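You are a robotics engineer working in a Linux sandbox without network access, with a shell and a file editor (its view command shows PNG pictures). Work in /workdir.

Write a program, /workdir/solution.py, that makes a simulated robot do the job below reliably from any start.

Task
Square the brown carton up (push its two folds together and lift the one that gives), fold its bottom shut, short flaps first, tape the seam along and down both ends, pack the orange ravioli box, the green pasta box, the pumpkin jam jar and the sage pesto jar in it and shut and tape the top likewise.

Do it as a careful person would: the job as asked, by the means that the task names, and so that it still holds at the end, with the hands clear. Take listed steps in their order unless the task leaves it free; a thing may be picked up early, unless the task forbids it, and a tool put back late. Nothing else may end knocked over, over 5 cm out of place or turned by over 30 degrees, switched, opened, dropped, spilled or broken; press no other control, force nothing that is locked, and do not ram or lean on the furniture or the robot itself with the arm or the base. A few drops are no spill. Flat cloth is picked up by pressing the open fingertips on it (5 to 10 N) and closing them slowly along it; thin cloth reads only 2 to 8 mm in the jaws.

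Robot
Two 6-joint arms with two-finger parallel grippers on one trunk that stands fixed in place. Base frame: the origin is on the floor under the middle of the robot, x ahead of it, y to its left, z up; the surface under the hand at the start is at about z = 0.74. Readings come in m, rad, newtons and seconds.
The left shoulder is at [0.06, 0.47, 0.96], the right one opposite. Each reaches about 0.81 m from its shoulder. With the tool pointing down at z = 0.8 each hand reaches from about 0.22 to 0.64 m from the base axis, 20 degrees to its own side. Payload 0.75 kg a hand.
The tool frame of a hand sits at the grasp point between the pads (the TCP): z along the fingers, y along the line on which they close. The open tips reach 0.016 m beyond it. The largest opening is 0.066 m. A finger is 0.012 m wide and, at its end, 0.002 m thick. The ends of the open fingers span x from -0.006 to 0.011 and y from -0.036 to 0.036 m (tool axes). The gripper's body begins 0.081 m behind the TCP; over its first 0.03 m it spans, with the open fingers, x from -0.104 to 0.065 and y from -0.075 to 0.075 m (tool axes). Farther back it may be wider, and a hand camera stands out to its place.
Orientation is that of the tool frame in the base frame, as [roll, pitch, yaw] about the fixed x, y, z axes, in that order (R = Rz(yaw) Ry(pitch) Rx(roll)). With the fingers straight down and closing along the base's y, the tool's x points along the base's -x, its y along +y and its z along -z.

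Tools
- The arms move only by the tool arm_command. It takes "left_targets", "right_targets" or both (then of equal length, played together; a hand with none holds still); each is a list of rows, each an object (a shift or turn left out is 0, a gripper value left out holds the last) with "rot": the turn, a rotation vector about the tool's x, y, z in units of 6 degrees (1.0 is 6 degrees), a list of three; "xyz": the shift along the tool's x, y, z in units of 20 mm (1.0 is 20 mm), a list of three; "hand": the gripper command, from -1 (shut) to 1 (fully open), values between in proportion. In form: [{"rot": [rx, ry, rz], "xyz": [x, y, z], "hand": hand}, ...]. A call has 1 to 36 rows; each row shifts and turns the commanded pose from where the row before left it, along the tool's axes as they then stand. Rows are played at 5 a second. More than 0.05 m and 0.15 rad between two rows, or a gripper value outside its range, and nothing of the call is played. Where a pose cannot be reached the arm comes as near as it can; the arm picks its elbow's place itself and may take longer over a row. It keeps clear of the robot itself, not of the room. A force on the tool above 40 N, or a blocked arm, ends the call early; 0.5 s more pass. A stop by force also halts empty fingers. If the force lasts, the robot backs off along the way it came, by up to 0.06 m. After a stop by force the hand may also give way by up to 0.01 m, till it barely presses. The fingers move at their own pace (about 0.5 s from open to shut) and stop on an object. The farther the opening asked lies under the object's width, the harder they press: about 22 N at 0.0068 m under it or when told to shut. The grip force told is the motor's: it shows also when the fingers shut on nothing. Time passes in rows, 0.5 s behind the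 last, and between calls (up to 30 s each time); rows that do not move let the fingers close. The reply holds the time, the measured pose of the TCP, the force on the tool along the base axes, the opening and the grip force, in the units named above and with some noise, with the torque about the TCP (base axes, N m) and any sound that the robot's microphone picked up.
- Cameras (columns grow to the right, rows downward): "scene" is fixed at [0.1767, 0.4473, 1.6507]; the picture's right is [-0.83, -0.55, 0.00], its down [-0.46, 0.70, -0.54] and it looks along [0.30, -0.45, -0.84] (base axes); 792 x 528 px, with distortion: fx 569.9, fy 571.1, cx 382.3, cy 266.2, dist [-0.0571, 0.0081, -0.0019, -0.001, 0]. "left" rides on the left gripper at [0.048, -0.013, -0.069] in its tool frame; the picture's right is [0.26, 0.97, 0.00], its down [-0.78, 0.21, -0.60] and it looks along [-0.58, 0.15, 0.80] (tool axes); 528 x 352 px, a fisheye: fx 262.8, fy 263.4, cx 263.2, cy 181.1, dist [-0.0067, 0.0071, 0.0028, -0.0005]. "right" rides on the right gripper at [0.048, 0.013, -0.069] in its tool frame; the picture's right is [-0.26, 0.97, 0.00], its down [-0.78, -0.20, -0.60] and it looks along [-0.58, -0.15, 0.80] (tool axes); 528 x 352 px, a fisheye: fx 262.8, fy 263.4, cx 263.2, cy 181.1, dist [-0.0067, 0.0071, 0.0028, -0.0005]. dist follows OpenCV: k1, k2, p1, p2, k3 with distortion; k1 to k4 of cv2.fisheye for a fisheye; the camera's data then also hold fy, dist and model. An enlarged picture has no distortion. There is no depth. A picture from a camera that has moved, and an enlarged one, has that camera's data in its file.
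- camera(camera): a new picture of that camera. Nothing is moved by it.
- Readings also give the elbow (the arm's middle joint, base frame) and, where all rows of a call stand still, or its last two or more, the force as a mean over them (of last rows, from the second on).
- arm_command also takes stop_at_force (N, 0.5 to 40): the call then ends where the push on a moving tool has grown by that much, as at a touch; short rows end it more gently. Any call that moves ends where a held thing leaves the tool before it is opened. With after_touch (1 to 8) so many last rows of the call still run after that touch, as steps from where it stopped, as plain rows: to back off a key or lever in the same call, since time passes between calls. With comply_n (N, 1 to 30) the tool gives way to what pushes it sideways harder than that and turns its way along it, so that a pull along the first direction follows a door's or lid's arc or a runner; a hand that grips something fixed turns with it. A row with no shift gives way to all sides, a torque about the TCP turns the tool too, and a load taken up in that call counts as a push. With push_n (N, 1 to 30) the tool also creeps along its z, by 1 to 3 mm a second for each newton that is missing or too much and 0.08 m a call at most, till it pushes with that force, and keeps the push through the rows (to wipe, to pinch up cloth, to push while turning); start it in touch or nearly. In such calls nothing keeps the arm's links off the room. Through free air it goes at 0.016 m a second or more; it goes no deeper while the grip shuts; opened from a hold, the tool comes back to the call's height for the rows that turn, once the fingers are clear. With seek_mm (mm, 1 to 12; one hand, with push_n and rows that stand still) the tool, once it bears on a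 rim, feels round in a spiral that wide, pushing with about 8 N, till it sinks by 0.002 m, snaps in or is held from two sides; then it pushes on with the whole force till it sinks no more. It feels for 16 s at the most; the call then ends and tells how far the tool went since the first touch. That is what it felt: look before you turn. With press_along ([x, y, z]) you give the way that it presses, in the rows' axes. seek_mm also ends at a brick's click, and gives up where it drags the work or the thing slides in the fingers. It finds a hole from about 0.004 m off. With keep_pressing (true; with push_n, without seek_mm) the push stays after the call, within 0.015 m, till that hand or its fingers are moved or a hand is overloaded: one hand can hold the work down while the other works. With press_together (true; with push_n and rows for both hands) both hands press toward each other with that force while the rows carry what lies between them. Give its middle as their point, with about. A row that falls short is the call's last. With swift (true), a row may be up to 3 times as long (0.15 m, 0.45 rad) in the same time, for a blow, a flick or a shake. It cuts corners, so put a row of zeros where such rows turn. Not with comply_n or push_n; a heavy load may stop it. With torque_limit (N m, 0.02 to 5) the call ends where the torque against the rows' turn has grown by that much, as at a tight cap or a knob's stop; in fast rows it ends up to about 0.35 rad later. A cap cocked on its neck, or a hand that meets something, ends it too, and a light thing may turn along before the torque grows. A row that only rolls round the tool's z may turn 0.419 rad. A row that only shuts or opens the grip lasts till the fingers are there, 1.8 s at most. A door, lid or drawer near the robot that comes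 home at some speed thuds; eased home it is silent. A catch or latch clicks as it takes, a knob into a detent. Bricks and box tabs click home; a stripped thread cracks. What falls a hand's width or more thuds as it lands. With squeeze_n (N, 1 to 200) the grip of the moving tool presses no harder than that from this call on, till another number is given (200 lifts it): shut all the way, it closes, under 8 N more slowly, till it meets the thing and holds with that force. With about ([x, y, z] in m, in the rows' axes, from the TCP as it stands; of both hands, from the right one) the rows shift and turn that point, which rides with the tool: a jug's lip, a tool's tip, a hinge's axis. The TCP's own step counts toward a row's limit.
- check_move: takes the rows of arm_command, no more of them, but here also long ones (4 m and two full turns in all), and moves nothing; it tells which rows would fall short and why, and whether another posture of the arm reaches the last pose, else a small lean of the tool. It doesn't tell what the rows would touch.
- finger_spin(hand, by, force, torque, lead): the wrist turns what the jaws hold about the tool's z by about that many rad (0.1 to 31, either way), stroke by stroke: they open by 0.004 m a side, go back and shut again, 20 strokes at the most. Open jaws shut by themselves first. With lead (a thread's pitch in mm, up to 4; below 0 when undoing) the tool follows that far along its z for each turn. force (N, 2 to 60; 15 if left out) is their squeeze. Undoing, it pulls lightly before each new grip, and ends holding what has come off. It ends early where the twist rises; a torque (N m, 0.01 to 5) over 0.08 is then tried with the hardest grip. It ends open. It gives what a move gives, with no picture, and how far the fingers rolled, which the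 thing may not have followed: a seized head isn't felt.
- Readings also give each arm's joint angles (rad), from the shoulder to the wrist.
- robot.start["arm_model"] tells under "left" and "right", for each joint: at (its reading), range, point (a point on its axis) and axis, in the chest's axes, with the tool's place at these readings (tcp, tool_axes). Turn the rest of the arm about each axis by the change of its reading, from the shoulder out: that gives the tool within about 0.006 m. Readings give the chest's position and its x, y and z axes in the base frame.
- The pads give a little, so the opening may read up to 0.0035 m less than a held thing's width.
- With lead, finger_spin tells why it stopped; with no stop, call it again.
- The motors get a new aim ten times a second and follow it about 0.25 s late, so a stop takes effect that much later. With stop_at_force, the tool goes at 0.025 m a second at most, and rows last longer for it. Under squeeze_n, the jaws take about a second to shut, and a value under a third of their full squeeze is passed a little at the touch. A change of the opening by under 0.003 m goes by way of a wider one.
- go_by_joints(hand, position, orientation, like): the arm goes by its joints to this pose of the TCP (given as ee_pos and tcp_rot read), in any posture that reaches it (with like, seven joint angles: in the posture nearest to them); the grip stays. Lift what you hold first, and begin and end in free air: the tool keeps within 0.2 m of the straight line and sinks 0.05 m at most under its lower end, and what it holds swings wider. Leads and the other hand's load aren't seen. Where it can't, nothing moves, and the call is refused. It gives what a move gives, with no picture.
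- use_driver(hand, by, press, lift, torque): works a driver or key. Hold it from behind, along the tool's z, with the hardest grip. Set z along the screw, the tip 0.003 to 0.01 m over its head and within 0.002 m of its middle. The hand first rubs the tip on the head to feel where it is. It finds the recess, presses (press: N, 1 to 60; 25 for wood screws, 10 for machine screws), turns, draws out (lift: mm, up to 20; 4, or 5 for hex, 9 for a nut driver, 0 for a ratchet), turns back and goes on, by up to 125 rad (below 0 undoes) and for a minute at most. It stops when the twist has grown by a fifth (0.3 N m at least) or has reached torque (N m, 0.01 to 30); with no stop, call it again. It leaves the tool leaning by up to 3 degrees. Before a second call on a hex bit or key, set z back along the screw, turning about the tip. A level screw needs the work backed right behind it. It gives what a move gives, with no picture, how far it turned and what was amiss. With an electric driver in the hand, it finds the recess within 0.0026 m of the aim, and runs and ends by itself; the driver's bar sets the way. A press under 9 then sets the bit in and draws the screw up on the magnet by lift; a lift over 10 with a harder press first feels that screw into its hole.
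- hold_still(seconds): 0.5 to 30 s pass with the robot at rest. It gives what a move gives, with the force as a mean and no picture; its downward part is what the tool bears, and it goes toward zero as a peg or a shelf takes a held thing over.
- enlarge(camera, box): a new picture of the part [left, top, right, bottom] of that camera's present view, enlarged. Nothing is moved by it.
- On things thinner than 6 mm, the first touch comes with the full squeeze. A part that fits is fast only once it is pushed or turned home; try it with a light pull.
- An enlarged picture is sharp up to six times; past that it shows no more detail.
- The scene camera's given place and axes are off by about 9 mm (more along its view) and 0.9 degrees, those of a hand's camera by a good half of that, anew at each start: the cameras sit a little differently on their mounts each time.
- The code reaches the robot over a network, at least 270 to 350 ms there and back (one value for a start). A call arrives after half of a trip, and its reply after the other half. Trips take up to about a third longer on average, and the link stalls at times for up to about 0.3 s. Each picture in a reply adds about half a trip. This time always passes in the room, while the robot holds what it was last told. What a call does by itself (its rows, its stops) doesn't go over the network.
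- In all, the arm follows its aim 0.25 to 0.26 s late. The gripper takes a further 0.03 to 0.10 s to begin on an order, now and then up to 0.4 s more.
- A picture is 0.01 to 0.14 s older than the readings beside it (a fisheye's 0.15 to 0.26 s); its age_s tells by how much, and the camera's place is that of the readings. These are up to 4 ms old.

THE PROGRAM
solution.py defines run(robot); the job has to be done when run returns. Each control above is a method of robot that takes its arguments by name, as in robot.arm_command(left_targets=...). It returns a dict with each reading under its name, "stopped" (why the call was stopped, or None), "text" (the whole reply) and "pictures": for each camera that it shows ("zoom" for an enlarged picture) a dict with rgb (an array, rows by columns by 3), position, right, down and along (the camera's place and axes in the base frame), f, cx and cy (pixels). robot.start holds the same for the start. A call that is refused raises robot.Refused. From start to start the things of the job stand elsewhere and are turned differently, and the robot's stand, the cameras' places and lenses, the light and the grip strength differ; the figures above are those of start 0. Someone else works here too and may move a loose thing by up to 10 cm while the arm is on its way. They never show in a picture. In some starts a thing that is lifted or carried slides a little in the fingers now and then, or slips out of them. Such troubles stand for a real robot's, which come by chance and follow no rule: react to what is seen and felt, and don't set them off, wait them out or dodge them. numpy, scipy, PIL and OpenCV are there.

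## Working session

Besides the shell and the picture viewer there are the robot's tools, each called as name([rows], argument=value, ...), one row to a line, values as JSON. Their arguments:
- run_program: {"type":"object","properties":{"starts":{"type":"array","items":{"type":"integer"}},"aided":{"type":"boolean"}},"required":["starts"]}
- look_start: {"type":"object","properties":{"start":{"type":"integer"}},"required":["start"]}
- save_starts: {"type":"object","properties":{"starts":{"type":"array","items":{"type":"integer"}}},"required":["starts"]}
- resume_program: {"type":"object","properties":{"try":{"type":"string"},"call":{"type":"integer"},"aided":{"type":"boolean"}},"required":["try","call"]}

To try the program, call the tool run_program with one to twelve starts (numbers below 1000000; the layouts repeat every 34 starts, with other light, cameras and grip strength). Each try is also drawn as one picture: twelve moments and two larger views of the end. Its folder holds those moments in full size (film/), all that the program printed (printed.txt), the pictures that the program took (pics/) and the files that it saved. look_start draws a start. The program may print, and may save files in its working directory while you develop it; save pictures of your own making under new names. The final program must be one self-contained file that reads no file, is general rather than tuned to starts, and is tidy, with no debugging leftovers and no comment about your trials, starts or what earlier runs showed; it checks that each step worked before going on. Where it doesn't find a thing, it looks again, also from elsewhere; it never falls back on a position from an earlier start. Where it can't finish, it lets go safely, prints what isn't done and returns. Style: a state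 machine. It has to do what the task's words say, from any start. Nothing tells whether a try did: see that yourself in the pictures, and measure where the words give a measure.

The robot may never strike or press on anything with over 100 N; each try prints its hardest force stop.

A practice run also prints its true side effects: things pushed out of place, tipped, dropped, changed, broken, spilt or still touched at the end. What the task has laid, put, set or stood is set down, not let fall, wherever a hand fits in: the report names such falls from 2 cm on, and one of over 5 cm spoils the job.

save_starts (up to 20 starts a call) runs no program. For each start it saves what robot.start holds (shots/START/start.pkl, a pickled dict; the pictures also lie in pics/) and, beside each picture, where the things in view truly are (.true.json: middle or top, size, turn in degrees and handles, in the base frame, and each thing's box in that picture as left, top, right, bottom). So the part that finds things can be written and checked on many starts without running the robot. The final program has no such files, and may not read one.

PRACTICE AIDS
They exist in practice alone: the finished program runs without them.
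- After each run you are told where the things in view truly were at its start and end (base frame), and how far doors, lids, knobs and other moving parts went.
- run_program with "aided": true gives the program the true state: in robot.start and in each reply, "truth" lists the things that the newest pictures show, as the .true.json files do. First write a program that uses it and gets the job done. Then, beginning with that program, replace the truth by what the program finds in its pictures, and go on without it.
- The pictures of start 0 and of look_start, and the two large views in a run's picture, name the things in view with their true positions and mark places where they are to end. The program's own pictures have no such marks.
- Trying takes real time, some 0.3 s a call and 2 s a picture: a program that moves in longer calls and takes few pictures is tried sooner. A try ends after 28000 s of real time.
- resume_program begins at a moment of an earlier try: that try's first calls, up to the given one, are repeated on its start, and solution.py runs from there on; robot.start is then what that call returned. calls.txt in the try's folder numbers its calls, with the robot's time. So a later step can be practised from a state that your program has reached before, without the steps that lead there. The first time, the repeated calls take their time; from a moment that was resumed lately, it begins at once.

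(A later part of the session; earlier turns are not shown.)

```bash
cd /workdir && sed -n 360,420p src/a_base.py; diff src_061/c_moves.py src/c_moves.py; diff src_061/d_job.py src/d_job.py; cat mk o; cat dev/log.py
```

```text
        short = goal.point - self.point
        miss = weights * np.concatenate([short - push * (push @ short), self.axes @ turn_between(self.axes, goal.axes)])
        slope = weights[:, None] * self.jacobian(self.planned)
        step = np.linalg.solve(slope.T @ slope + 0.02 ** 2 * np.eye(6), slope.T @ miss)
        self.sag = np.clip(self.sag + gain * step, -0.1, 0.1)


class Rig:
    """Both arms, moved along paths. Where a pair is taken it is (left, right), None for a hand at rest."""

    def __init__(self, robot):
        self.robot = robot
        self.arms = self.left, self.right = Arm("left"), Arm("right")
        self.sounds = ""
        for arm in self.arms:
            arm.read(robot.start)
            arm.restart()

    def call(self, control, **arguments):
        reply = getattr(self.robot, control)(**arguments)
        if "left_ee_pos" in reply:
            for arm in self.arms:
                arm.read(reply)
        self.sounds += "".join(line for line in reply["text"].splitlines() if line.startswith("heard"))
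        return reply

    def wait(self, seconds):
        parts = int(np.ceil(seconds / 30))
        for _ in range(parts):
            self.call("hold_still", seconds=max(0.5, seconds / parts))

    @staticmethod
    def smoothed(paths):
        """The paths with rows added where a joint would turn too fast."""
        joints = {arm: np.array([arm.planned] + [q for q, _ in path]) for arm, path in paths.items()}
        largest = np.max([np.abs(np.diff(q, axis=0)).max(axis=1) for q in joints.values()], axis=0)
        parts = np.maximum(1, np.ceil(largest / 0.17)).astype(int)
        return {arm: [(mix(q[k], q[k + 1], (part + 1) / count), paths[arm][k][1])
                      for k, count in enumerate(parts) for part in range(count)] for arm, q in joints.items()}

    def play(self, paths, learn=0.0, **options):
        """Play rows of (joint angles, aim) for the arms in paths; False if the robot stopped early."""
        paths = self.smoothed(paths)
        for first in range(0, max(map(len, paths.values())), 36):
            targets = {arm.name + "_targets": [arm.row(*step) for step in path[first:first + 36]]
                       for arm, path in paths.items()}
            reply = self.call("arm_command", **targets, **options)
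            if reply["stopped"] or "out of reach" in reply["text"]:
                for arm in paths:
                    arm.restart()
                return False
        for arm in paths:
            arm.adopt_wrist()
            arm.learn(learn)
        return True

    @staticmethod
    def timing(path, pace):
        """The values of s at which to take rows from path(s), a pair of aims for s from 0 to 1."""
        marks = np.linspace(0, 1, 25)
        pairs = [path(s) for s in marks]
10d9
< ROLLED_OVER = np.array([0, 0, 1.3, 0, 1.4, 2.8])
47,48c46,47
<     return (Aim(left, leaning(v, np.clip(max(slope - 33, tilt - 10), 22, 52)), -0.6 * push, 0.04),
<             Aim(right, leaning(-v, max(15, tilt - 30)), push, 0.04))
---
>     return (Aim(left, leaning(v, np.clip(max(slope - 25, tilt - 10), 27, 52)), -0.6 * push, 0.04),
>             Aim(right, leaning(-v, max(mix(21, 15, ramp(angle, 20, 50)), tilt - 30)), push, 0.04))
113a113,117
> def on_near_wall(box):
>     """Both right fingertips as a stop for the near wall."""
>     return Aim(box.point(-WIDTH / 2 - CARD - 0.008, 0.045, 0.02), leaning(-box.u, 31), opening=OPEN)
> 
> 
155c159,164
< def on_gun(arm, gun):
---
> def rolled_over(way):
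>     """The right arm's posture over the tape gun, with the wrist rolled one way (1), the other (-1) or not (0)."""
>     return np.array([0, 0, 1.3, 0, 1.4, 2.8 * way])
> 
> 
> def on_gun(arm, gun, way):
158,159c167,168
<     beyond = max(0, arm.solve(aim, ROLLED_OVER)[5] - 3.0)
<     return Aim(aim.point, turn(Z, np.degrees(beyond)) @ aim.axes, opening=0.05)
---
>     beyond = max(0, way * arm.solve(aim, rolled_over(way))[5] - 3.0)
>     return Aim(aim.point, turn(Z, way * np.degrees(beyond)) @ aim.axes, opening=0.05)
5c5
< PINCH = HEIGHT / 2 + FLAP - 0.022           # from the carton's middle to where a flap is pinched
---
> PINCH = HEIGHT / 2 + FLAP - 0.034           # from the carton's middle to where a flap is pinched
27a28
>         self.way = 1                        # which way the wrist is rolled over to take the gun
89c90
<             return "stand_up" if box.corner > 67 else "square_up" if box.corner > 12 else "draw_near"
---
>             return "stand_up" if box.corner > 67 else "square_up" if box.corner > 30 else "draw_near"
143c144
<         goal = choose_flat_place(rig, flat, self.board, self.edge)
---
>         goal = choose_flat_place(rig, flat, self.board, self.goods.values(), self.gun, self.edge)
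154c155
<             self.box = goal
---
>             self.box, self.suspects = goal, [Carton(goal, LYING, 2)] * int(flat.corner > 8)
196,198c197,198
<         push = np.clip(14 + 0.9 * (21 + self.right.force @ v), 10, 26)
<         rig.go((None, right.moved(NONE, push * v)), pace=SLOW)
<         self.note("span", push, self.left.point - left.point, self.right.point - right.point, self.left.force, self.right.force)
---
>         rig.go((None, right.moved(NONE, 20 * v)), pace=SLOW)
>         self.note("span", self.left.point - left.point, self.right.point - right.point, self.left.force, self.right.force)
202c202
<         def lifting(height, more=0):
---
>         def lifting(height, push):
204,215c204,217
<             return None, Aim(point, right.axes, (push + more) * unit(left.point - point))
<         if self.left.point[2] < left.point[2] + 0.002 and rig.go(*map(lifting, (0.03, 0.06, 0.095)), pace=0.004):
<             given = span - norm(self.left.point - self.right.point)
<             self.note("given", given, self.right.point[2] - floor, self.left.force, self.right.force)
<             if 0.004 < given < 0.022:
<                 rig.go(lifting(0.1, 8), pace=0.004)
<                 given = span - norm(self.left.point - self.right.point)
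<                 self.note("given", given)
<             if given > 0.011 and self.left.point[2] < left.point[2] + 0.006:
<                 return at_height(self.left.point, left.point[2] + 0.001), corner_at(LENGTH + WIDTH - given)
<             rig.go((left, lifting(0.05, -8)[1]), pace=SLOW)
<         rig.go(*[(left, lifting(0.005, more)[1]) for more in (-10, -push - 10)], pace=SLOW)
---
>             return None, Aim(point, right.axes, push * unit(left.point - point))
> 
>         def given():
>             return span - norm(self.left.point - self.right.point)
>         if self.left.point[2] < left.point[2] + 0.003 and rig.go(*[lifting(up, 25) for up in (0, 0.03, 0.06, 0.095)], pace=0.004):
>             self.note("given", given(), self.left.force, self.right.force)
>             for push in (32, 39):
>                 if given() < 0.022:
>                     rig.go(lifting(0.1, push), pace=0.004)
>                     self.note("more", given(), self.left.force, self.right.force)
>             if given() > 0.013 and self.left.point[2] < left.point[2] + 0.006:
>                 return at_height(self.left.point, left.point[2] + 0.001), corner_at(LENGTH + WIDTH - given())
>             rig.go((left, lifting(0.05, 14)[1]), pace=SLOW)
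>         rig.go(*[(left, lifting(0.005, push)[1]) for push in (10, -10)], pace=SLOW)
253c255,256
<             height = max(top + 0.018, 0.231 * sin(min(tilt - 6, 58)) + top * cos(min(tilt - 6, 58)) + 0.006 * s)
---
>             slope = min(tilt - 6, 56)
>             height = max(top + 0.018, (PINCH + HEIGHT / 2 + FLAP + 0.002) * sin(slope) + top * cos(slope) + 0.006 * s)
256c259
<         self.retry("standing the carton up", 5)
---
>         droop = (0, 0.02, -0.015)[self.retry("standing the carton up", 6) % 3]
258c261
<         before = by_flap(Place(grasp.point(-0.045, 0, 0.012), box.yaw), 15, slant, OPEN)
---
>         before = by_flap(Place(grasp.point(-0.057, 0, 0.015 - droop), box.yaw), 15, slant, OPEN)
261c264
<         rig.reach(by_flap(Place(grasp.point(up=0.004), box.yaw), 15, slant, OPEN))
---
>         rig.reach(by_flap(Place(grasp.point(up=0.002 - droop), box.yaw), 15, slant, OPEN))
297,298c300,301
<         rig.enter((None, grasp[1].moved(0.07 * Z).opened(OPEN)), end)
<         rig.reach(lifted(grasp, 0.04), grasp)
---
>         rig.enter((None, grasp[1].moved(0.08 * Z).opened(OPEN)), end)
>         rig.reach(lifted(grasp, 0.05), grasp)
312,313c315,316
<         rig.enter((beside.moved(0.14 * Z + 0.02 * held.v), grasp.moved(0.07 * Z)), (beside, grasp))
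<         rig.reach((beside, grasp.moved(0.04 * Z)), (beside, grasp), pace=0.025)
---
>         rig.enter((beside.moved(0.14 * Z + 0.02 * held.v), grasp.moved(0.08 * Z)), (beside, grasp))
>         rig.reach((beside, grasp.moved(0.05 * Z)), (beside, grasp), pace=0.025)
329a333,334
>         if 6 < box.flaps[1] < 28:
>             return "spread_flap"
373c378,379
<         start = outside(on_far_flap, box, far)[0], between_short_flaps(box, edge + 0.02, 0.035) if tuck else None
---
>         start = outside(on_far_flap, box, far)[0], (between_short_flaps(box, edge + 0.02, 0.035) if tuck
>                                                     else on_near_wall(box).moved(-0.02 * box.u))
376c382,384
<         if tuck:
---
>         if not tuck:
>             rig.go((None, on_near_wall(box)), pace=SLOW, learn=0.7)
>         else:
389a398,399
>         else:
>             rig.go((None, start[1]), pace=SLOW)
447,448c457,459
<         gun = self.near_gun(lambda gun: on_gun(right, gun), ROLLED_OVER)
<         grip = on_gun(right, gun)
---
>         self.way = np.sign(right.postures(on_handle(self.gun, 1))[0][5])
>         gun = self.near_gun(lambda gun: on_gun(right, gun, self.way), rolled_over(self.way))
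>         grip = on_gun(right, gun, self.way)
498c509
<             for aside in search[:1 if count else None]:
---
>             for aside in search[:1 if count and (normal @ Z == 0 or station[0] > 0.08) else None]:
543c554
<         self.dabs([(along, ROLLER, 18) for along in (0.012, 0.04, 0.068, 0.092, 0.112)], Z, 0.014)
---
>         self.dabs([(along, ROLLER, 18) for along in (0.012, 0.04, 0.068, 0.092, 0.112)], Z, 0.014, (0, 0.014, -0.014))
557c568
<         grip = on_gun(right, home).opened(None)
---
>         grip = on_gun(right, home, self.way).opened(None)
563c574
<         rig.swing((None, right.solve(grip.moved(0.33 * Z), ROLLED_OVER)))
---
>         rig.swing((None, right.solve(grip.moved(0.33 * Z), rolled_over(self.way))))
583c594
<         self.gun = self.near_gun(lambda gun: on_handle(gun, -1), ROLLED_OVER * [1, 1, 1, 1, 1, 0])
---
>         self.gun = self.near_gun(lambda gun: on_handle(gun, -1), rolled_over(0))
645c656
<         """The hand is wider than the carton, so the far flap is bent out of its way; the left holds the near one."""
---
>         """Bend the far flap outward, far over if the hand is to get into the carton; the left holds the near one."""
648c659
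<         first = -box.flaps[1] - 5
---
>         first, last = -box.flaps[1] - 5, 105 if box.stance == UPRIGHT and self.goods else 25
650c661
<         rig.enter(raised(start), start, (start[0], in_long_flaps(box, 100, 0)[1]))
---
>         rig.enter(raised(start), start, (start[0], in_long_flaps(box, last, 0)[1]))
653c664
<         rig.insist(lambda s: (None, in_long_flaps(box, mix(first, 105, ramp(s, 0.1, 1)), mix(0.018, 0.002, ramp(s, 0, 0.2)))[1]),
---
>         rig.insist(lambda s: (None, in_long_flaps(box, mix(first, last, ramp(s, 0.1, 1)), mix(0.018, 0.002, ramp(s, 0, 0.2)))[1]),
657c668
<         rig.follow(lambda s: (None, in_long_flaps(box, mix(105, 50, s), 0.002 + 0.02 * s * s)[1]), 0.012, learn=1.0)
---
>         rig.follow(lambda s: (None, in_long_flaps(box, last * mix(1, 0.45, s), 0.002 + 0.02 * s * s)[1]), 0.012, learn=1.0)
659c670
<         box.flaps[1] = -58
---
>         box.flaps[1] = 0.55 * (box.flaps[1] - last)
787c798
< def choose_flat_place(rig, flat, board, edge):
---
> def choose_flat_place(rig, flat, board, goods, gun, edge):
788a800,810
>     board = outline(board, 0.1, 0.15)
>     goods = [outline(good, *good.size[:2] / 2) for good in goods]
>     gun = [outline(Place(gun.point(*GUN_ROLL), gun.yaw), ROLL, ROLL), outline(Place(gun.point(0, -0.03), gun.yaw), 0.154, 0.033)]
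> 
>     def reach(place):
>         left = rig.left.stretch(Aim(at_height(place.point(0, 0.2), TABLE), leaning(place.v, 24)))
>         right = rig.right.stretch(Aim(at_height(place.point(0, -0.2), TABLE), leaning(-place.v, 21)))
>         return (norm(place.middle - flat.middle) + 0.002 * abs(place.yaw - flat.yaw) + 5 * max(0, left - 0.54)
>                 + 2 * max(0, 0.29 - right) + 0.015 * max(0, place.yaw - 18) + 3 * max(0, edge + 0.07 - place.middle[0])
>                 + 6 * max(0, 0.19 - outline(place, 0.126, 0.185)[:, 0].min()))
> 
790,797c812,817
<         corners = outline(place, 0.126, 0.185)
<         gap = gap_between(corners, outline(board, 0.1, 0.15))
<         room = gap_between(outline(Place(place.point(0, 0.185), place.yaw), 0.02, 0.02), outline(board, 0.1, 0.15))
<         left = rig.left.stretch(Aim(at_height(place.point(0, 0.2), TABLE), leaning(place.v, 19)))
<         right = rig.right.stretch(Aim(at_height(place.point(0, -0.2), TABLE), leaning(-place.v, 15)))
<         return (norm(place.middle - flat.middle) + 0.002 * abs(place.yaw - flat.yaw) + 5 * max(0, left - 0.545)
<                 + 2 * max(0, 0.3 - right) + 0.015 * max(0, place.yaw - 18) + 6 * max(0, 0.02 - gap, 0.015 - room)
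<                 + 3 * max(0, edge + 0.07 - place.middle[0]) + 6 * max(0, 0.19 - corners[:, 0].min()))
---
>         carton = outline(place, 0.126, 0.185)
>         tip, left, right = (outline(Place(place.point(0, along), place.yaw), *half) for along, half in (
>             (0.185, (0.02, 0.02)), (0.23, (0.04, 0.045)), (-0.225, (0.04, 0.04))))
>         return (reach(place) + 6 * max(0, 0.02 - gap_between(carton, board), 0.015 - gap_between(tip, board))
>                 + 4 * max(0, *[0.004 - gap_between(left, good) for good in goods])
>                 + 6 * max(0, *[0.008 - gap_between(room, part) for room in (carton, right) for part in gun]))
799,800c819,820
<               for y in np.arange(-0.03, 0.121, 0.015) for yaw in range(-24, 31, 6)]
<     best = min(others, key=cost)
---
>               for y in np.arange(-0.075, 0.121, 0.015) for yaw in range(-24, 31, 6)]
>     best = min(sorted(others, key=reach)[:600], key=cost)
#!/usr/bin/env python3
# mk [-r RUN STATE[:k]] [-s STOP] [-j JUMP] [-w watch,states] [-t] extra files...
import sys,glob,pickle,py_compile,os,base64
os.chdir('/workdir'); a=sys.argv[1:]; head=''; eyes='src/b_eyes.py'
while a and a[0].startswith('-'):
    o=a.pop(0)
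    if o=='-r':
        run=sorted(glob.glob(f'runs/{a.pop(0)}*'))[-1]; name,_,k=a.pop(0).partition(':')
        n,st,m=[s for s in pickle.load(open(run+'/log.pkl','rb'))['snap'] if s[1]==name][int(k or 0)]
        head+=f'RESUME={base64.b64encode(m)!r}\n'; print('resume',run,'call',n); open('tmp/resume','w').write(f'{run} {n}')
    if o=='-s': head+=f'STOP={a.pop(0)!r}\n'
    if o=='-j': head+=f'JUMP={a.pop(0)!r}\n'
    if o=='-w': head+=f'WATCH={a.pop(0).split(",")!r}\n'
    if o=='-t': eyes='dev/truth_eyes.py'
open('solution.py','w').write(''.join(open(f).read() for f in['src/a_base.py','src/b_look.py',eyes,'src/c_moves.py','src/d_job.py','dev/aid.py']+a)+head)
py_compile.compile('solution.py',doraise=True)
#!/bin/bash
# o RUN [from-pattern] [lines] [width]
for d in runs/$1*; do echo "--- $d"; tr -s ' ' < $d/out.txt | sed 's/\[ /[/g; s/\. / /g; s/\.\]/]/g; s/ e \[.*//; s/the force on the tool passed its limit at//; s/(the readings.*//; s/stopped in //' | awk -v p="${2:-.}" '$0~p{f=1} f' | grep -v "survey done\|draw_near done\|goal .0 0 0\|^ ! [0-9]* ..heard: rip.. $" | cut -c1-${4:-130} | head -${3:-30}; done
# log.py RUNDIR from to : calls with tips, forces, stretch
import sys,glob,pickle,numpy as np
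from scipy.spatial.transform import Rotation as R
run=sorted(glob.glob(f'/workdir/runs/{sys.argv[1]}*'))[-1]; a,b=map(int,sys.argv[2:4]); hs=sys.argv[4:] or ['left','right']
for n,c,k,r,A in pickle.load(open(run+'/log.pkl','rb'))['log']:
    if a<=n<=b and c not in('camera','enlarge'):
        s=f'{n}'
        for h in hs:
            p=np.array(r[h+'_ee_pos']); M=R.from_euler('xyz',r[h+'_tcp_rot']).as_matrix(); w=p-0.1997*M[:,2]-[0.06,0.47 if h=='left' else -0.47,0.96]
            s+=f" | {(A[h][1]*1000).round().astype(int)} e{((A[h][1]-A[h][0])*1000).round().astype(int)} F{np.round(r[h+'_force']).astype(int)} s{np.linalg.norm(w)*1000:.0f}"
        print(' '.join(s.split()),(r['stopped'] or '')[:70])
```

```bash
cd /workdir && ls runs | tail -30; for d in runs/061*; do echo "--- $d"; tr -s ' ' < $d/out.txt | sed 's/\[ /[/g; s/\. / /g; s/\.\]/]/g' | grep -E "planted|span|given|deep|eased|square_up|goal|more" | cut -c1-170 | head -14; done
```

```text
060_start14
060_start23
060_start27
060_start3
060_start5
060_start9
061_start38
061_start40
061_start41
061_start42
061_start44
061_start46
061_start47
061_start49
061_start50
061_start51
061_start52
061_start53
062_start38
062_start40
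062_start41
062_start44
062_start46
062_start47
062_start50
062_start51
062_start52
062_start53
062_start54
062_start55
--- runs/061_start38
[25] goal [0 0 0] 24.0 e [1 -1 1] [0 1 0]
== draw_near > square_up [37] 48s 116r
square_up: something is in a hand's way
== square_up > recover [41] 59s 133r
[49] goal [0 0 0] 0 e [-2 -3 -4] [-1 2 -3]
== draw_near > square_up [49] 74s 164r
square_up: something is in a hand's way
== square_up > recover [53] 86s 183r
[61] goal [0 0 0] 0 e [-4 -4 -5] [-1 0 -4]
== draw_near > square_up [61] 100s 215r
square_up: something is in a hand's way
== square_up > recover [66] 115s 236r
[74] goal [0 0 0] 0 e [-9 -2 4] [-1 0 -5]
== draw_near > square_up [74] 129s 270r
--- runs/061_start40
[17] goal [0 0 0] 12.0 e [-1 2 3] [-1 1 0]
== draw_near > square_up [28] 36s 96r
[40] planted 4 382 e [2 2 0] [1 -2 0]
[42] span 19.0 [5 4 0] [1 1 1] [-9 20 10] [-6 -18 3] e [5 4 0] [1 1 1]
[43] given 2 98 [-5 16 11] [-2 -10 -5] e [7 5 0] [0 3 0]
== square_up > review [46] 72s 164r
[50] goal [0 -15 0] 0 e [-4 1 -1] [-4 -5 5]
== draw_near > square_up [62] 97s 219r
[71] planted 4 382 e [-1 1 0] [1 -3 0]
[73] span 18.0 [0 2 0] [-1 0 -1] [5 4 7] [-9 -20 4] e [0 2 0] [-1 0 -1]
[74] given 2 96 [4 5 7] [-2 -9 -6] e [1 4 0] [-3 3 -3]
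== square_up > review [77] 130s 284r
[81] goal [-15 -15 0] 0 e [-6 3 -1] [2 -4 3]
== draw_near > square_up [95] 158s 340r
--- runs/061_start41
[22] goal [0 0 0] 0 e [-6 3 0] [0 -3 1]
== draw_near > square_up [22] 24s 65r
[34] planted 2 376 e [-1 1 1] [0 2 -2]
[36] planted 3 376 e [-1 1 1] [0 3 -1]
[38] span 26.0 [3 4 0] [-1 11 2] [4 7 9] [-4 -13 -2] e [3 4 0] [-1 11 2]
[39] given 15 103 [3 7 6] [-1 -4 -6] e [6 7 0] [-3 19 4]
[40] given 19 e [6 7 0] [-6 24 6]
[44] deep 168 e [6 3 5] [4 -4 8]
[51] eased [3 4 4] [-5 -7 10] e [1 2 0] [1 -3 -1]
== square_up > review [54] 183s 374r
--- runs/061_start42
[24] goal [-15 15 0] 12.0 e [5 3 1] [1 0 -3]
== draw_near > square_up [35] 47s 117r
[47] planted 5 376 e [-1 1 0] [0 3 1]
[49] span 20.0 [-1 1 0] [-5 3 2] [-4 12 12] [8 -20 -5] e [-1 1 0] [-5 3 2]
[50] given 21 97 [1 6 9] [-0 -4 -5] e [-1 1 0] [-11 20 -2]
[51] given 27 e [-1 1 0] [-13 27 2]
[55] deep 165 e [-4 -2 0] [4 -7 6]
[62] eased [0 -1 3] [-6 -2 -3] e [-2 -2 -5] [-3 0 -3]
== square_up > review [65] 205s 414r
--- runs/061_start44
[22] goal [30 -15 0] 18.0 e [0 -1 1] [-2 1 -1]
== draw_near > square_up [34] 46s 118r
[48] planted 4 381 e [-1 2 0] [-4 -2 0]
[50] span 16.0 [0 3 0] [-7 0 1] [1 7 9] [1 -21 -5] e [0 3 0] [-7 0 1]
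[51] given 4 98 [2 7 6] [1 -6 -6] e [0 3 0] [-6 5 -1]
== square_up > review [54] 86s 196r
[58] goal [0 0 0] 0 e [-2 0 2] [-2 0 5]
== draw_near > square_up [58] 93s 213r
[70] planted 3 381 e [-1 1 0] [-4 -2 -1]
[72] span 18.0 [0 2 0] [-8 0 0] [-0 10 8] [0 -21 -7] e [0 2 0] [-8 0 0]
[73] given 3 100 [-1 9 7] [0 -8 -6] e [0 2 0] [-5 5 1]
== square_up > review [76] 133s 295r
[80] goal [15 -30 0] 0 e [-3 0 1] [-2 0 4]
== draw_near > square_up [92] 161s 356r
--- runs/061_start46
[20] goal [0 0 0] 0 e [-1 2 5] [0 -1 0]
== draw_near > square_up [20] 21s 66r
[30] planted 3 377 e [0 0 0] [-3 1 -1]
[32] span 22.0 [0 1 0] [-6 2 0] [-2 9 11] [-1 -21 0] e [0 1 0] [-6 2 0]
[33] given 11 98 [1 4 3] [-1 -5 -6] e [1 0 0] [-6 10 -1]
[34] given 16 e [1 0 0] [-8 15 -1]
[38] deep 168 e [1 0 2] [5 -7 4]
[45] eased [1 -1 3] [-4 -3 -4] e [-1 2 -4] [-3 -4 -4]
== square_up > review [48] 175s 364r
--- runs/061_start47
[24] goal [0 0 0] 0 e [0 0 -2] [0 -2 0]
== draw_near > square_up [24] 24s 77r
[38] planted 6 373 e [-1 0 0] [1 5 2]
[40] planted 4 374 e [-1 0 0] [-2 4 1]
[42] span 24.0 [-1 1 0] [-2 6 0] [-2 10 7] [-6 -20 4] e [-1 1 0] [-2 6 0]
[43] given 18 94 [-3 8 4] [0 -5 -6] e [-1 2 0] [-11 17 -4]
[44] given 23 e [-1 2 0] [-12 24 -1]
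[48] deep 165 e [2 0 4] [1 -4 4]
[55] eased [2 -3 3] [-7 -6 1] e [-2 -1 -2] [-3 -3 -3]
== square_up > review [58] 185s 384r
--- runs/061_start49
[24] goal [0 0 0] 0 e [0 0 -2] [0 -1 -1]
== draw_near > square_up [24] 25s 67r
[33] planted 2 373 e [-1 0 0] [-4 4 -2]
[35] span 22.0 [-1 1 0] [-6 7 -1] [-3 5 10] [19 -14 -5] e [-1 1 0] [-6 7 -1]
[36] given 23 100 [-2 5 5] [4 -7 -2] e [1 2 0] [-12 24 1]
[40] deep 158 e [1 1 0] [6 1 13]
[47] eased [1 5 4] [-2 -5 10] e [0 5 -5] [3 -2 -1]
== square_up > review [50] 174s 363r
--- runs/061_start50
[22] goal [-15 0 0] 6.0 e [-1 2 3] [2 -1 -1]
== draw_near > square_up [33] 42s 114r
[45] planted 6 372 e [2 0 4] [1 6 2]
[47] planted 4 372 e [2 0 5] [-1 6 0]
[49] span 26.0 [5 2 5] [-3 15 1] [-1 8 4] [-3 -14 2] e [5 2 5] [-3 15 1]
== square_up > review [51] 74s 173r
[55] goal [0 -30 0] 0 e [0 -1 -7] [-1 -3 5]
== draw_near > square_up [65] 97s 224r
[75] planted 7 372 e [-3 -1 0] [5 5 3]
[77] planted 4 372 e [-2 -1 0] [-1 5 0]
[79] span 22.0 [-1 -1 0] [-1 7 1] [-4 10 6] [-5 -17 4] e [-1 -1 0] [-1 7 1]
[80] given 18 95 [-2 8 4] [1 -6 -6] e [-1 -1 -1] [-7 18 -4]
[81] given 24 e [-1 -1 -1] [-8 25 -2]
[85] deep 164 e [3 3 4] [6 -2 12]
--- runs/061_start51
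[28] goal [0 0 0] 6.0 e [2 -1 -1] [-2 -3 0]
== draw_near > square_up [42] 53s 137r
square_up: something is in a hand's way
== square_up > recover [48] 67s 158r
[56] goal [0 0 0] 0 e [-13 -2 -2] [-2 -1 -4]
== draw_near > square_up [56] 81s 189r
[69] planted 6 373 e [-3 1 0] [-1 6 3]
[71] planted 7 372 e [-3 1 0] [-1 7 3]
[73] planted 6 372 e [-4 1 0] [-1 7 3]
[75] span 26.0 [-4 1 0] [-5 13 3] [-1 9 6] [7 -16 -0] e [-4 1 0] [-5 13 3]
[76] given 0 91 [-2 14 9] [1 -22 -1] e [-2 6 0] [-6 2 -8]
== square_up > review [79] 130s 279r
[83] goal [0 0 0] 0 e [-1 -2 -5] [-3 -1 5]
== draw_near > square_up [83] 137s 298r
--- runs/061_start52
[24] goal [0 0 0] 0 e [3 0 -1] [-2 -1 -1]
== draw_near > square_up [24] 26s 72r
[37] planted 4 379 e [-1 1 0] [0 1 0]
[39] span 23.0 [-1 2 -1] [-1 2 1] [-0 6 10] [8 -18 -5] e [-1 2 -1] [-1 2 1]
[40] given 22 102 [1 5 6] [-1 -5 -5] e [0 3 0] [-10 25 3]
[44] deep 168 e [7 5 4] [12 -6 17]
[51] eased [1 3 5] [-8 -8 7] e [-4 3 -7] [0 2 4]
== square_up > review [54] 183s 376r
--- runs/061_start53
[24] goal [-60 0 0] 30.0 e [0 -1 -4] [0 0 -1]
== draw_near > square_up [42] 56s 140r
[53] planted 4 377 e [0 1 0] [-1 2 0]
[55] span 23.0 [2 3 0] [-6 6 2] [-1 15 16] [2 -23 -7] e [2 3 0] [-6 6 2]
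[56] given 9 100 [-1 9 10] [0 -5 -6] e [2 1 0] [-4 10 1]
[57] given 13 e [2 1 0] [-6 14 1]
[61] deep 163 e [0 1 2] [12 -6 14]
[68] eased [3 -3 3] [1 -0 -7] e [1 -1 5] [-1 -3 -4]
== square_up > review [71] 214s 443r
== review > square_up [75] 220s 458r
== square_up > review [83] 239s 491r
```

```bash
cd /workdir; cat dev/aid.py
```

```text
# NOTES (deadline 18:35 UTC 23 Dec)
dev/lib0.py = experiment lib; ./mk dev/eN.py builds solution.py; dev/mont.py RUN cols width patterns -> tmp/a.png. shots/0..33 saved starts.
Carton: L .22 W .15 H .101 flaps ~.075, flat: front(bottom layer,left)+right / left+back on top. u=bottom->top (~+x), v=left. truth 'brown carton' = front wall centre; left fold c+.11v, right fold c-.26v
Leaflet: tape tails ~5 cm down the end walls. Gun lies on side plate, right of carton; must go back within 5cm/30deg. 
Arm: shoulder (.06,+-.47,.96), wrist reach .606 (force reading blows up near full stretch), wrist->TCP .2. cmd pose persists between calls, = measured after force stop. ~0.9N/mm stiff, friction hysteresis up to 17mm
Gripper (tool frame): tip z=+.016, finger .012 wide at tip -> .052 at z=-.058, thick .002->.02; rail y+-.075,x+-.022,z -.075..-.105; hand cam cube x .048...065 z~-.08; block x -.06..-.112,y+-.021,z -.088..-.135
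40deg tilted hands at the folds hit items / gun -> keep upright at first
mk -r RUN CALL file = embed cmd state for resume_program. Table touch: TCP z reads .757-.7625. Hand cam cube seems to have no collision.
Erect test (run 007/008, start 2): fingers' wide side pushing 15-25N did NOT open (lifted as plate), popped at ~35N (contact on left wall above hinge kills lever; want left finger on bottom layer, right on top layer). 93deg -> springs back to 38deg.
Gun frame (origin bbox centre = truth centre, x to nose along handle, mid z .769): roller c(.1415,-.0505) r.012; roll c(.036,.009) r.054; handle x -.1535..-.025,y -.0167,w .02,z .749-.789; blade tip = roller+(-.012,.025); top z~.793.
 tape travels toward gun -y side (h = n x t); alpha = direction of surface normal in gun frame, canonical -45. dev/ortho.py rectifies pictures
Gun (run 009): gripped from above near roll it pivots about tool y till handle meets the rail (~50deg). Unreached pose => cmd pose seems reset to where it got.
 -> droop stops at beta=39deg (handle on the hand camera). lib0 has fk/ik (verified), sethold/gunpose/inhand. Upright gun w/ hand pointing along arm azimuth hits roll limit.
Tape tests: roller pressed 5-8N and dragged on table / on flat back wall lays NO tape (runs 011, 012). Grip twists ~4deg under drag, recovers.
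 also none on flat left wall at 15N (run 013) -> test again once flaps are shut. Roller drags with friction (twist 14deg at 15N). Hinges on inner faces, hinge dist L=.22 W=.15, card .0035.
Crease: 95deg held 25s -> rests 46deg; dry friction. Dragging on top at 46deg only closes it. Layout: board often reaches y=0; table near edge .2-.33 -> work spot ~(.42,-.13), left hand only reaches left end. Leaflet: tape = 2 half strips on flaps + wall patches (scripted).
Rail in lean plane (25deg) lands on jars 11cm away (46N spike). Near items: rail parallel to fold, lean<=25. Long thinking costs real time (check date).


# ---- development only
import pickle, base64, traceback, time
np.set_printoptions(precision=3, suppress=True, linewidth=200)
import builtins
def print(*a):
    with open('out.txt','a') as f: builtins.print(*a,file=f)
SHOWGOODS=[0]; LOG=[]; SNAP=[]; TRUTH={}; SEEN={}; COUNT=[0]; LASTPIC=[0]; LOOKS=[]
def mm(p): return (np.array(p)*1000).round().astype(int)
def pack(o):
    if isinstance(o,Arm): return {'__arm':o.name}
    if isinstance(o,(Place,Aim)): return {'__c':type(o).__name__,**{k:pack(v) for k,v in vars(o).items()}}
    if isinstance(o,Counter): return o
    if isinstance(o,dict): return {k:pack(v) for k,v in o.items()}
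    if isinstance(o,(list,tuple)): return type(o)(pack(v) for v in o)
    return o
def unpack(o,job=None):
    if isinstance(o,Counter): return o
    if isinstance(o,dict) and '__arm' in o: return getattr(job,o['__arm'])
    if isinstance(o,dict) and '__c' in o:
        x=object.__new__(globals()[o['__c']]); vars(x).update({k:unpack(v,job) for k,v in o.items() if k!='__c'}); return x
    if isinstance(o,dict): return {k:unpack(v,job) for k,v in o.items()}
    if isinstance(o,(list,tuple)): return type(o)(unpack(v,job) for v in o)
    return o
def own(o): return pack({k:v for k,v in vars(o).items() if not isinstance(v,(Rig,Arm,Eyes,Sight)) and k not in('robot','dbg','last')})
def memory(job):
    return pickle.dumps({'job':own(job),'eyes':own(job.eyes),'left':own(job.left),'right':own(job.right),'n':COUNT[0],'seen':SEEN})
_call=Rig.call
def call(self,control,**k):
    r=_call(self,control,**k); COUNT[0]+=1
    if 'truth' in r and r.get('pictures'):
        if LASTPIC[0]!=COUNT[0]-1: TRUTH.clear()
        LASTPIC[0]=COUNT[0]; TRUTH.update({t['name']:t for t in r['truth']}); SEEN.update(TRUTH)
    LOG.append((COUNT[0],control,{a:b for a,b in k.items() if not a.endswith('targets')},{a:b for a,b in r.items() if a!='pictures'},{a.name:(a.aim.point,a.point,a.sag) for a in self.arms}))
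    odd=[l[:140] for l in r['text'].split('\n') if l and not l.startswith(('left_','right_','chest','clock','stopped: None','stopped: no','stops so far','pic','left joints','right joints'))]
    if control in('arm_command','go_by_joints') and (odd or r['stopped']): print('  !',COUNT[0],[o for o in odd if not o.startswith('stopped')],(r['stopped'] or '')[:90])
    if 'clock' in r: self.clock=r['clock']
    return r
Rig.call=call
def corner():
    for T in(TRUTH,SEEN):
        for k in('left','right'):
            if f'brown carton {k} wall' in T: return T[f'brown carton {k} wall']['now']
    return 85
def true_box():
    T=TRUTH; g=lambda k:T.get('brown carton'+k); W=[np.array(g(k)['centre']) if g(k) else None for k in('',' back wall',' left wall',' right wall')]
    if all(w is None for w in W): return None
    if g('') and g('')['tilt']<30 or g('') and g('')['tilt']>150: v=turn(Z,g('')['yaw'])@-X
    elif W[2] is not None and W[3] is not None: v=unit(level(W[2]-W[3]))
    elif g(''): v=turn(Z,g('')['yaw'])@-X
    else:
        k=[k for k in(' back wall',' left wall',' right wall') if g(k)][0]; v=unit(level(np.array(g(k)['centre'])-g(k)['pivot'])+1e-9)
        if k!=' back wall': v=np.cross(Z,v)
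    if v@[-0.4,0.9,0]<0: v=-v
    if W[2] is not None and W[3] is not None: c=(W[2]+W[3])/2
    elif W[0] is not None and W[1] is not None: c=(W[0]+W[1])/2
    elif W[0] is not None and g('')['tilt']<10:
        a=corner(); c=W[0]-v*0.075*cos(a)+Z*(0.075*sin(a)+0.0018)
    elif W[1] is not None and corner()<10: c=W[1]+v*0.075-Z*0.005
    elif W[2] is not None and corner()<10: c=W[2]-v*0.11-Z*0.002
    else: return None
    return Place(c,heading(v)-90)
def status():
    if not TRUTH: return ''
    s=''.join(f" {''.join(w[0] for w in n.split()[2:])}={x['now']:.0f}" for n,x in sorted(TRUTH.items()) if 'now' in x and (abs(x['now'])>1.5) and not ('bottom' in n and abs(x['now']-90)<1.5 or 'wall' in n and abs(x['now']-89.5)<1) and 'back wall' not in n and 'right wall' not in n)
    b=true_box()
    if b: s+=''.join(f" {n[:2]}{mm(b.local(x['centre']))}t{x.get('tilt',0):.0f}" for n,x in TRUTH.items() if n in BERTHS and SHOWGOODS[0] and norm(b.local(x['centre'])[:2])<0.13)
    k=TRUTH.get('brown carton',{})
    return s+(f" | {mm(b.middle)} {b.yaw:.0f}" if b else ' | ?')+f" t{k.get('tilt')}"
def note(self,tag,*v):
    SHOWGOODS[0]=tag=='out'; watched=self.state in globals().get('WATCH',()) and AIDED[0]
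    if watched: self.rig.call('camera',camera='scene')
    print(f"[{COUNT[0]}] {tag}",*[mm(x) if np.abs(x).max()<2 else np.round(x) for x in v],*([] if not watched else [gunline(self),status().split('|')[1]] if gunline(self) else [status()]),'e',*[mm(a.point-a.aim.point) for a in self.rig.arms])
def gunline(self):
    if np.allclose(self.right.work,TIP) or 'red tape gun' not in TRUTH: return ''
    h=true_hold(self.right); b=true_box() or self.box; r=self.right.tcp+self.right.axes@h.roller
    g=TRUTH['red tape gun']; d=unit(np.array(g['centre'])-g['handles'][0]); rake=np.degrees(np.arctan2(-d@b.v,-d[2]))-10.6
    return f"roller {mm(b.local(r)-Z*0.054)} rake {rake:.0f} tw {wrap(heading(d)-heading(-b.v)):.0f},{g['tilt']} slip {mm(h.roller-self.right.work)} F{np.round(self.right.force@b.axes).astype(int)}"
class Hold:
    def __init__(s,axes,roller): s.axes,s.roller=axes,np.array(roller)
def true_hold(arm):
    g=TRUTH['red tape gun']; p,R=arm.tcp,arm.axes; c=R.T@(np.array(g['centre'])-p); hd=R.T@(np.array(g['handles'][0])-p); d=unit(c-hd)
    G=turn(Z,180)@rotation(Y*np.arctan2(d[2],d[0]))@np.diag([-1.,1,-1]); G=G@rotation(Z*(np.arcsin(d@G[:,1])-np.arctan2(0.0167,0.0893)))
    return Hold(G,(c+hd)/2+G@(GUN_ROLLER-[-0.0446,-0.0083,0]))
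Job.note=note; AIDED=[False]
def spy(cls,name,show):
    f=getattr(cls,name)
    def g(self,*a,**k):
        if cls is Eyes: LOOKS.append((COUNT[0],name,pack([x for x in a if not isinstance(x,(Sight,map)) and not (isinstance(x,list) and x and isinstance(x[0],Shape))]),own(self)))
        r=f(self,*a,**k)
        try: print(f'   [{COUNT[0]}]',name,*show(self,r,*a))
        except Exception as e: print('   spy',name,repr(e))
        return r
    setattr(cls,name,g)
def off(r,name,period=360):
    if r is None: return ['NONE']
    t=TRUTH.get(name)
    return [mm(r.middle[:2]),round(r.yaw)]+(['err',mm(r.middle-t['centre']),round(wrap(r.yaw-t['yaw'],period)),f"t{t.get('tilt')}"] if t else [])
def show_carton(self,c,guesses,*a):
    b=true_box(); s=['LOU'[[LYING,ON_FLAPS,UPRIGHT].index(c.stance)]+'T'*c.taped,mm(c.middle[:2]),round(c.yaw),round(c.corner),c.flaps.round().astype(int)]
    if b:
        f=c.flaps.copy()
        for n,x in TRUTH.items():
            if 'flap' in n and c.stance!=LYING and x['pivot'][2]>c.stance:
                l=c.local(np.array(x['pivot'])); f[(0 if l[0]<0 else 1) if 'front' in n or 'back' in n else (2 if l[1]>0 else 3)]=x['now']
        s+=['err',mm((c.middle-b.middle)@c.axes),round(c.yaw-b.yaw),round(c.corner-corner()),(c.flaps-f).round().astype(int)]
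    return s
def show_roller(self,r,box):
    if r is None: return ['NONE']
    a=self.rig.right; s=[mm(box.local(r)-Z*0.054)]
    if 'red tape gun' in TRUTH: s+=['err',mm(box.local(r)-(true_box() or box).local(a.tcp+a.axes@true_hold(a).roller))]
    return s
spy(Eyes,'carton',show_carton); spy(Eyes,'roller',show_roller)
spy(Eyes,'gun_in',lambda s,r,*a:off(r,'red tape gun'))
spy(Eyes,'good_in',lambda s,r,sight,g,*a:[g.name.split()[0],sight.views[0].arm.name[0],'side'*g.tipped]+off(r,g.name,180))
spy(Eyes,'board',lambda s,r,*a:off(r[0],'gift board',180)+[x for n,g in r[1].items() for x in [n[:2]]+off(g,n,180)[2:4]])
spy(Eyes,'bare',lambda s,r,*a:[mm(r),(np.array(s.dbg)*100).round().astype(int)])
def run(robot):
    job=Job(robot); AIDED[0]='truth' in robot.start; SEEN.update({t['name']:t for t in robot.start.get('truth',[])}); job.rig.clock=robot.start['clock']
    if 'RESUME' in globals():
        m=pickle.loads(base64.b64decode(RESUME)); COUNT[0]=m['n']; SEEN.update(m['seen'])
        for k,o in(('job',job),('eyes',job.eyes),('left',job.left),('right',job.right)): vars(o).update(unpack(m[k],job))
    if 'JUMP' in globals(): job.state=JUMP
    t0=time.time()
    try:
        while job.state and not (job.state==globals().get('STOP') and SNAP):
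            SNAP.append((COUNT[0],job.state,memory(job))); was=job.state; job.step(); SHOWGOODS[0]=0
            print(f'== {was} > {job.state} [{COUNT[0]}] {job.rig.clock:.0f}s {time.time()-t0:.0f}r')
            if time.time()-t0>globals().get('REAL',5200) : print('TIMEOUT'); break
        SNAP.append((COUNT[0],job.state,memory(job)))
    except Exception: print('CRASH',traceback.format_exc())
    finally: pickle.dump({'log':LOG,'snap':SNAP,'looks':LOOKS},open('log.pkl','wb'))
```

```bash
cd /workdir && for s in 40 55 44; do ./o 062_start$s "planted" 9 160; done; echo; python3 dev/log.py 062_start55 36 56; 
```

```text
--- runs/062_start40
[40] planted 4 382
[42] span [4 7 0] [-2 5 2] [10 5 9] [-10 -17 3]
[43] given 7 [2 10 5] [-2 -7 -6]
[44] more 11 [2 10 4] [-3 -7 -6]
[45] more 16 [1 9 4] [-3 -7 -5]
[49] deep 159
[56] eased [2 -1 3] [-8 -6 -2]
== square_up > review [59] 195s 370r
 [63] carton L [395 -104] -9 19 [0 0 0 0] err [-3 1 50] -2 0 [0 0 0 0]
--- runs/062_start55
[39] planted 4 380
[41] span [1 2 0] [-4 1 1] [1 13 12] [3 -25 -0]
[42] given 5 [0 13 7] [-0 -13 -4]
[43] more 5 [1 13 7] [-0 -19 -3]
[44] more 17 [0 7 2] [-1 -6 -3]
[48] deep 163
[55] eased [2 -2 3] [1 1 -7]
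== square_up > review [58] 193s 354r
 [62] carton L [321 -101] -7 17 [0 0 0 0] err [-3 -3 53] 1 0 [0 0 0 0]
--- runs/062_start44
[42] planted 5 384
[44] span [11 8 0] [-7 4 4] [7 12 11] [1 -25 -4]
[45] given 16 [2 6 4] [-0 -4 -6]
[46] more 20 [2 5 4] [1 -4 -6]
[47] more 24 [1 6 5] [3 -4 -4]
[51] deep 158
[58] eased [1 -1 2] [1 -1 -8]
== square_up > review [61] 201s 271r
 [65] carton L [325 -212] -2 12 [0 0 0 0] err [0 -1 59] 0 0 [0 0 0 0]

36 | [333 6 751] e[-1 0 0] F[-1 4 -1] s457 | [ 348 -410 750] e[ 1 -1 0] F[ 6 -1 -8] s291 
37 | [332 5 751] e[-2 0 1] F[-2 2 -1] s457 | [ 347 -410 748] e[1 0 1] F[-2 0 4] s290 
38 | [332 5 752] e[-1 -1 1] F[-2 2 0] s457 | [ 348 -380 747] e[3 0 0] F[ 1 -1 2] s290 
39 | [333 6 751] e[-1 0 1] F[-1 5 2] s457 | [ 346 -374 747] e[ 1 -2 0] F[ 0 -10 1] s290 
40 | [334 7 751] e[0 1 1] F[ 1 11 9] s457 | [ 344 -373 748] e[-2 -1 1] F[ 4 -19 0] s290 
41 | [335 8 751] e[1 2 0] F[ 1 13 12] s457 | [ 341 -371 749] e[-4 1 1] F[ 3 -25 0] s290 
42 | [337 10 751] e[4 4 0] F[ 0 13 7] s456 | [ 338 -353 843] e[-7 6 1] F[ 0 -13 -4] s302 
43 | [338 10 751] e[4 5 0] F[ 1 13 7] s456 | [ 338 -351 848] e[-7 7 1] F[ 0 -19 -3] s303 
44 | [337 9 751] e[4 4 1] F[0 7 2] s456 | [ 333 -339 851] e[-12 19 3] F[-1 -6 -3] s304 
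45 | [337 6 754] e[-1 -3 2] F[ 3 -1 -3] s457 | [ 352 -346 824] e[ 3 -2 2] F[-8 -9 4] s306 
46 | [335 -17 840] e[-3 -3 -1] F[ 0 0 -6] s443 | [ 351 -284 871] e[3 0 6] F[-7 -6 -2] s337 
47 | [336 -56 897] e[-4 -3 0] F[-2 3 -3] s469 | [ 352 -272 875] e[ 5 -2 6] F[-9 -7 0] s345 
48 | [ 340 -111 940] e[-2 -3 2] F[-7 11 2] s506 | [ 346 -259 874] e[ 0 -2 1] F[ 0 -2 6] s321 
49 | [ 340 -114 940] e[-1 -7 2] F[-2 2 2] s508 | [ 345 -261 872] e[-2 -3 -1] F[-2 -5 8] s319 
50 | [ 340 -114 938] e[-1 -7 0] F[-1 2 1] s508 | [ 344 -261 872] e[-2 -3 -2] F[-2 -5 6] s319 
51 | [ 340 -114 937] e[-1 -7 -1] F[-1 1 0] s508 | [ 344 -260 871] e[-3 -3 -3] F[-3 -4 5] s319 
52 | [ 340 -114 936] e[-1 -7 -2] F[0 0 0] s508 | [ 343 -260 870] e[-3 -3 -3] F[-1 -4 4] s319 
53 | [340 -59 897] e[ 1 -3 -3] F[ 7 -10 -3] s458 | [ 346 -253 874] e[ 0 -2 -2] F[-8 -7 0] s351 
54 | [339 -21 853] e[ 1 -4 4] F[ 1 -2 3] s422 | [ 346 -245 882] e[ 0 -1 -2] F[-3 -3 -4] s359 
55 | [340 4 793] e[ 3 -1 4] F[ 2 -2 3] s405 | [ 346 -240 889] e[ 0 -3 -3] F[ 1 1 -7] s364 
56 | [337 23 783] e[ 0 1 -2] F[ 6 -7 -7] s390 | [ 346 -239 890] e[ 0 -2 -2] F[ 2 0 -6] s365 
```

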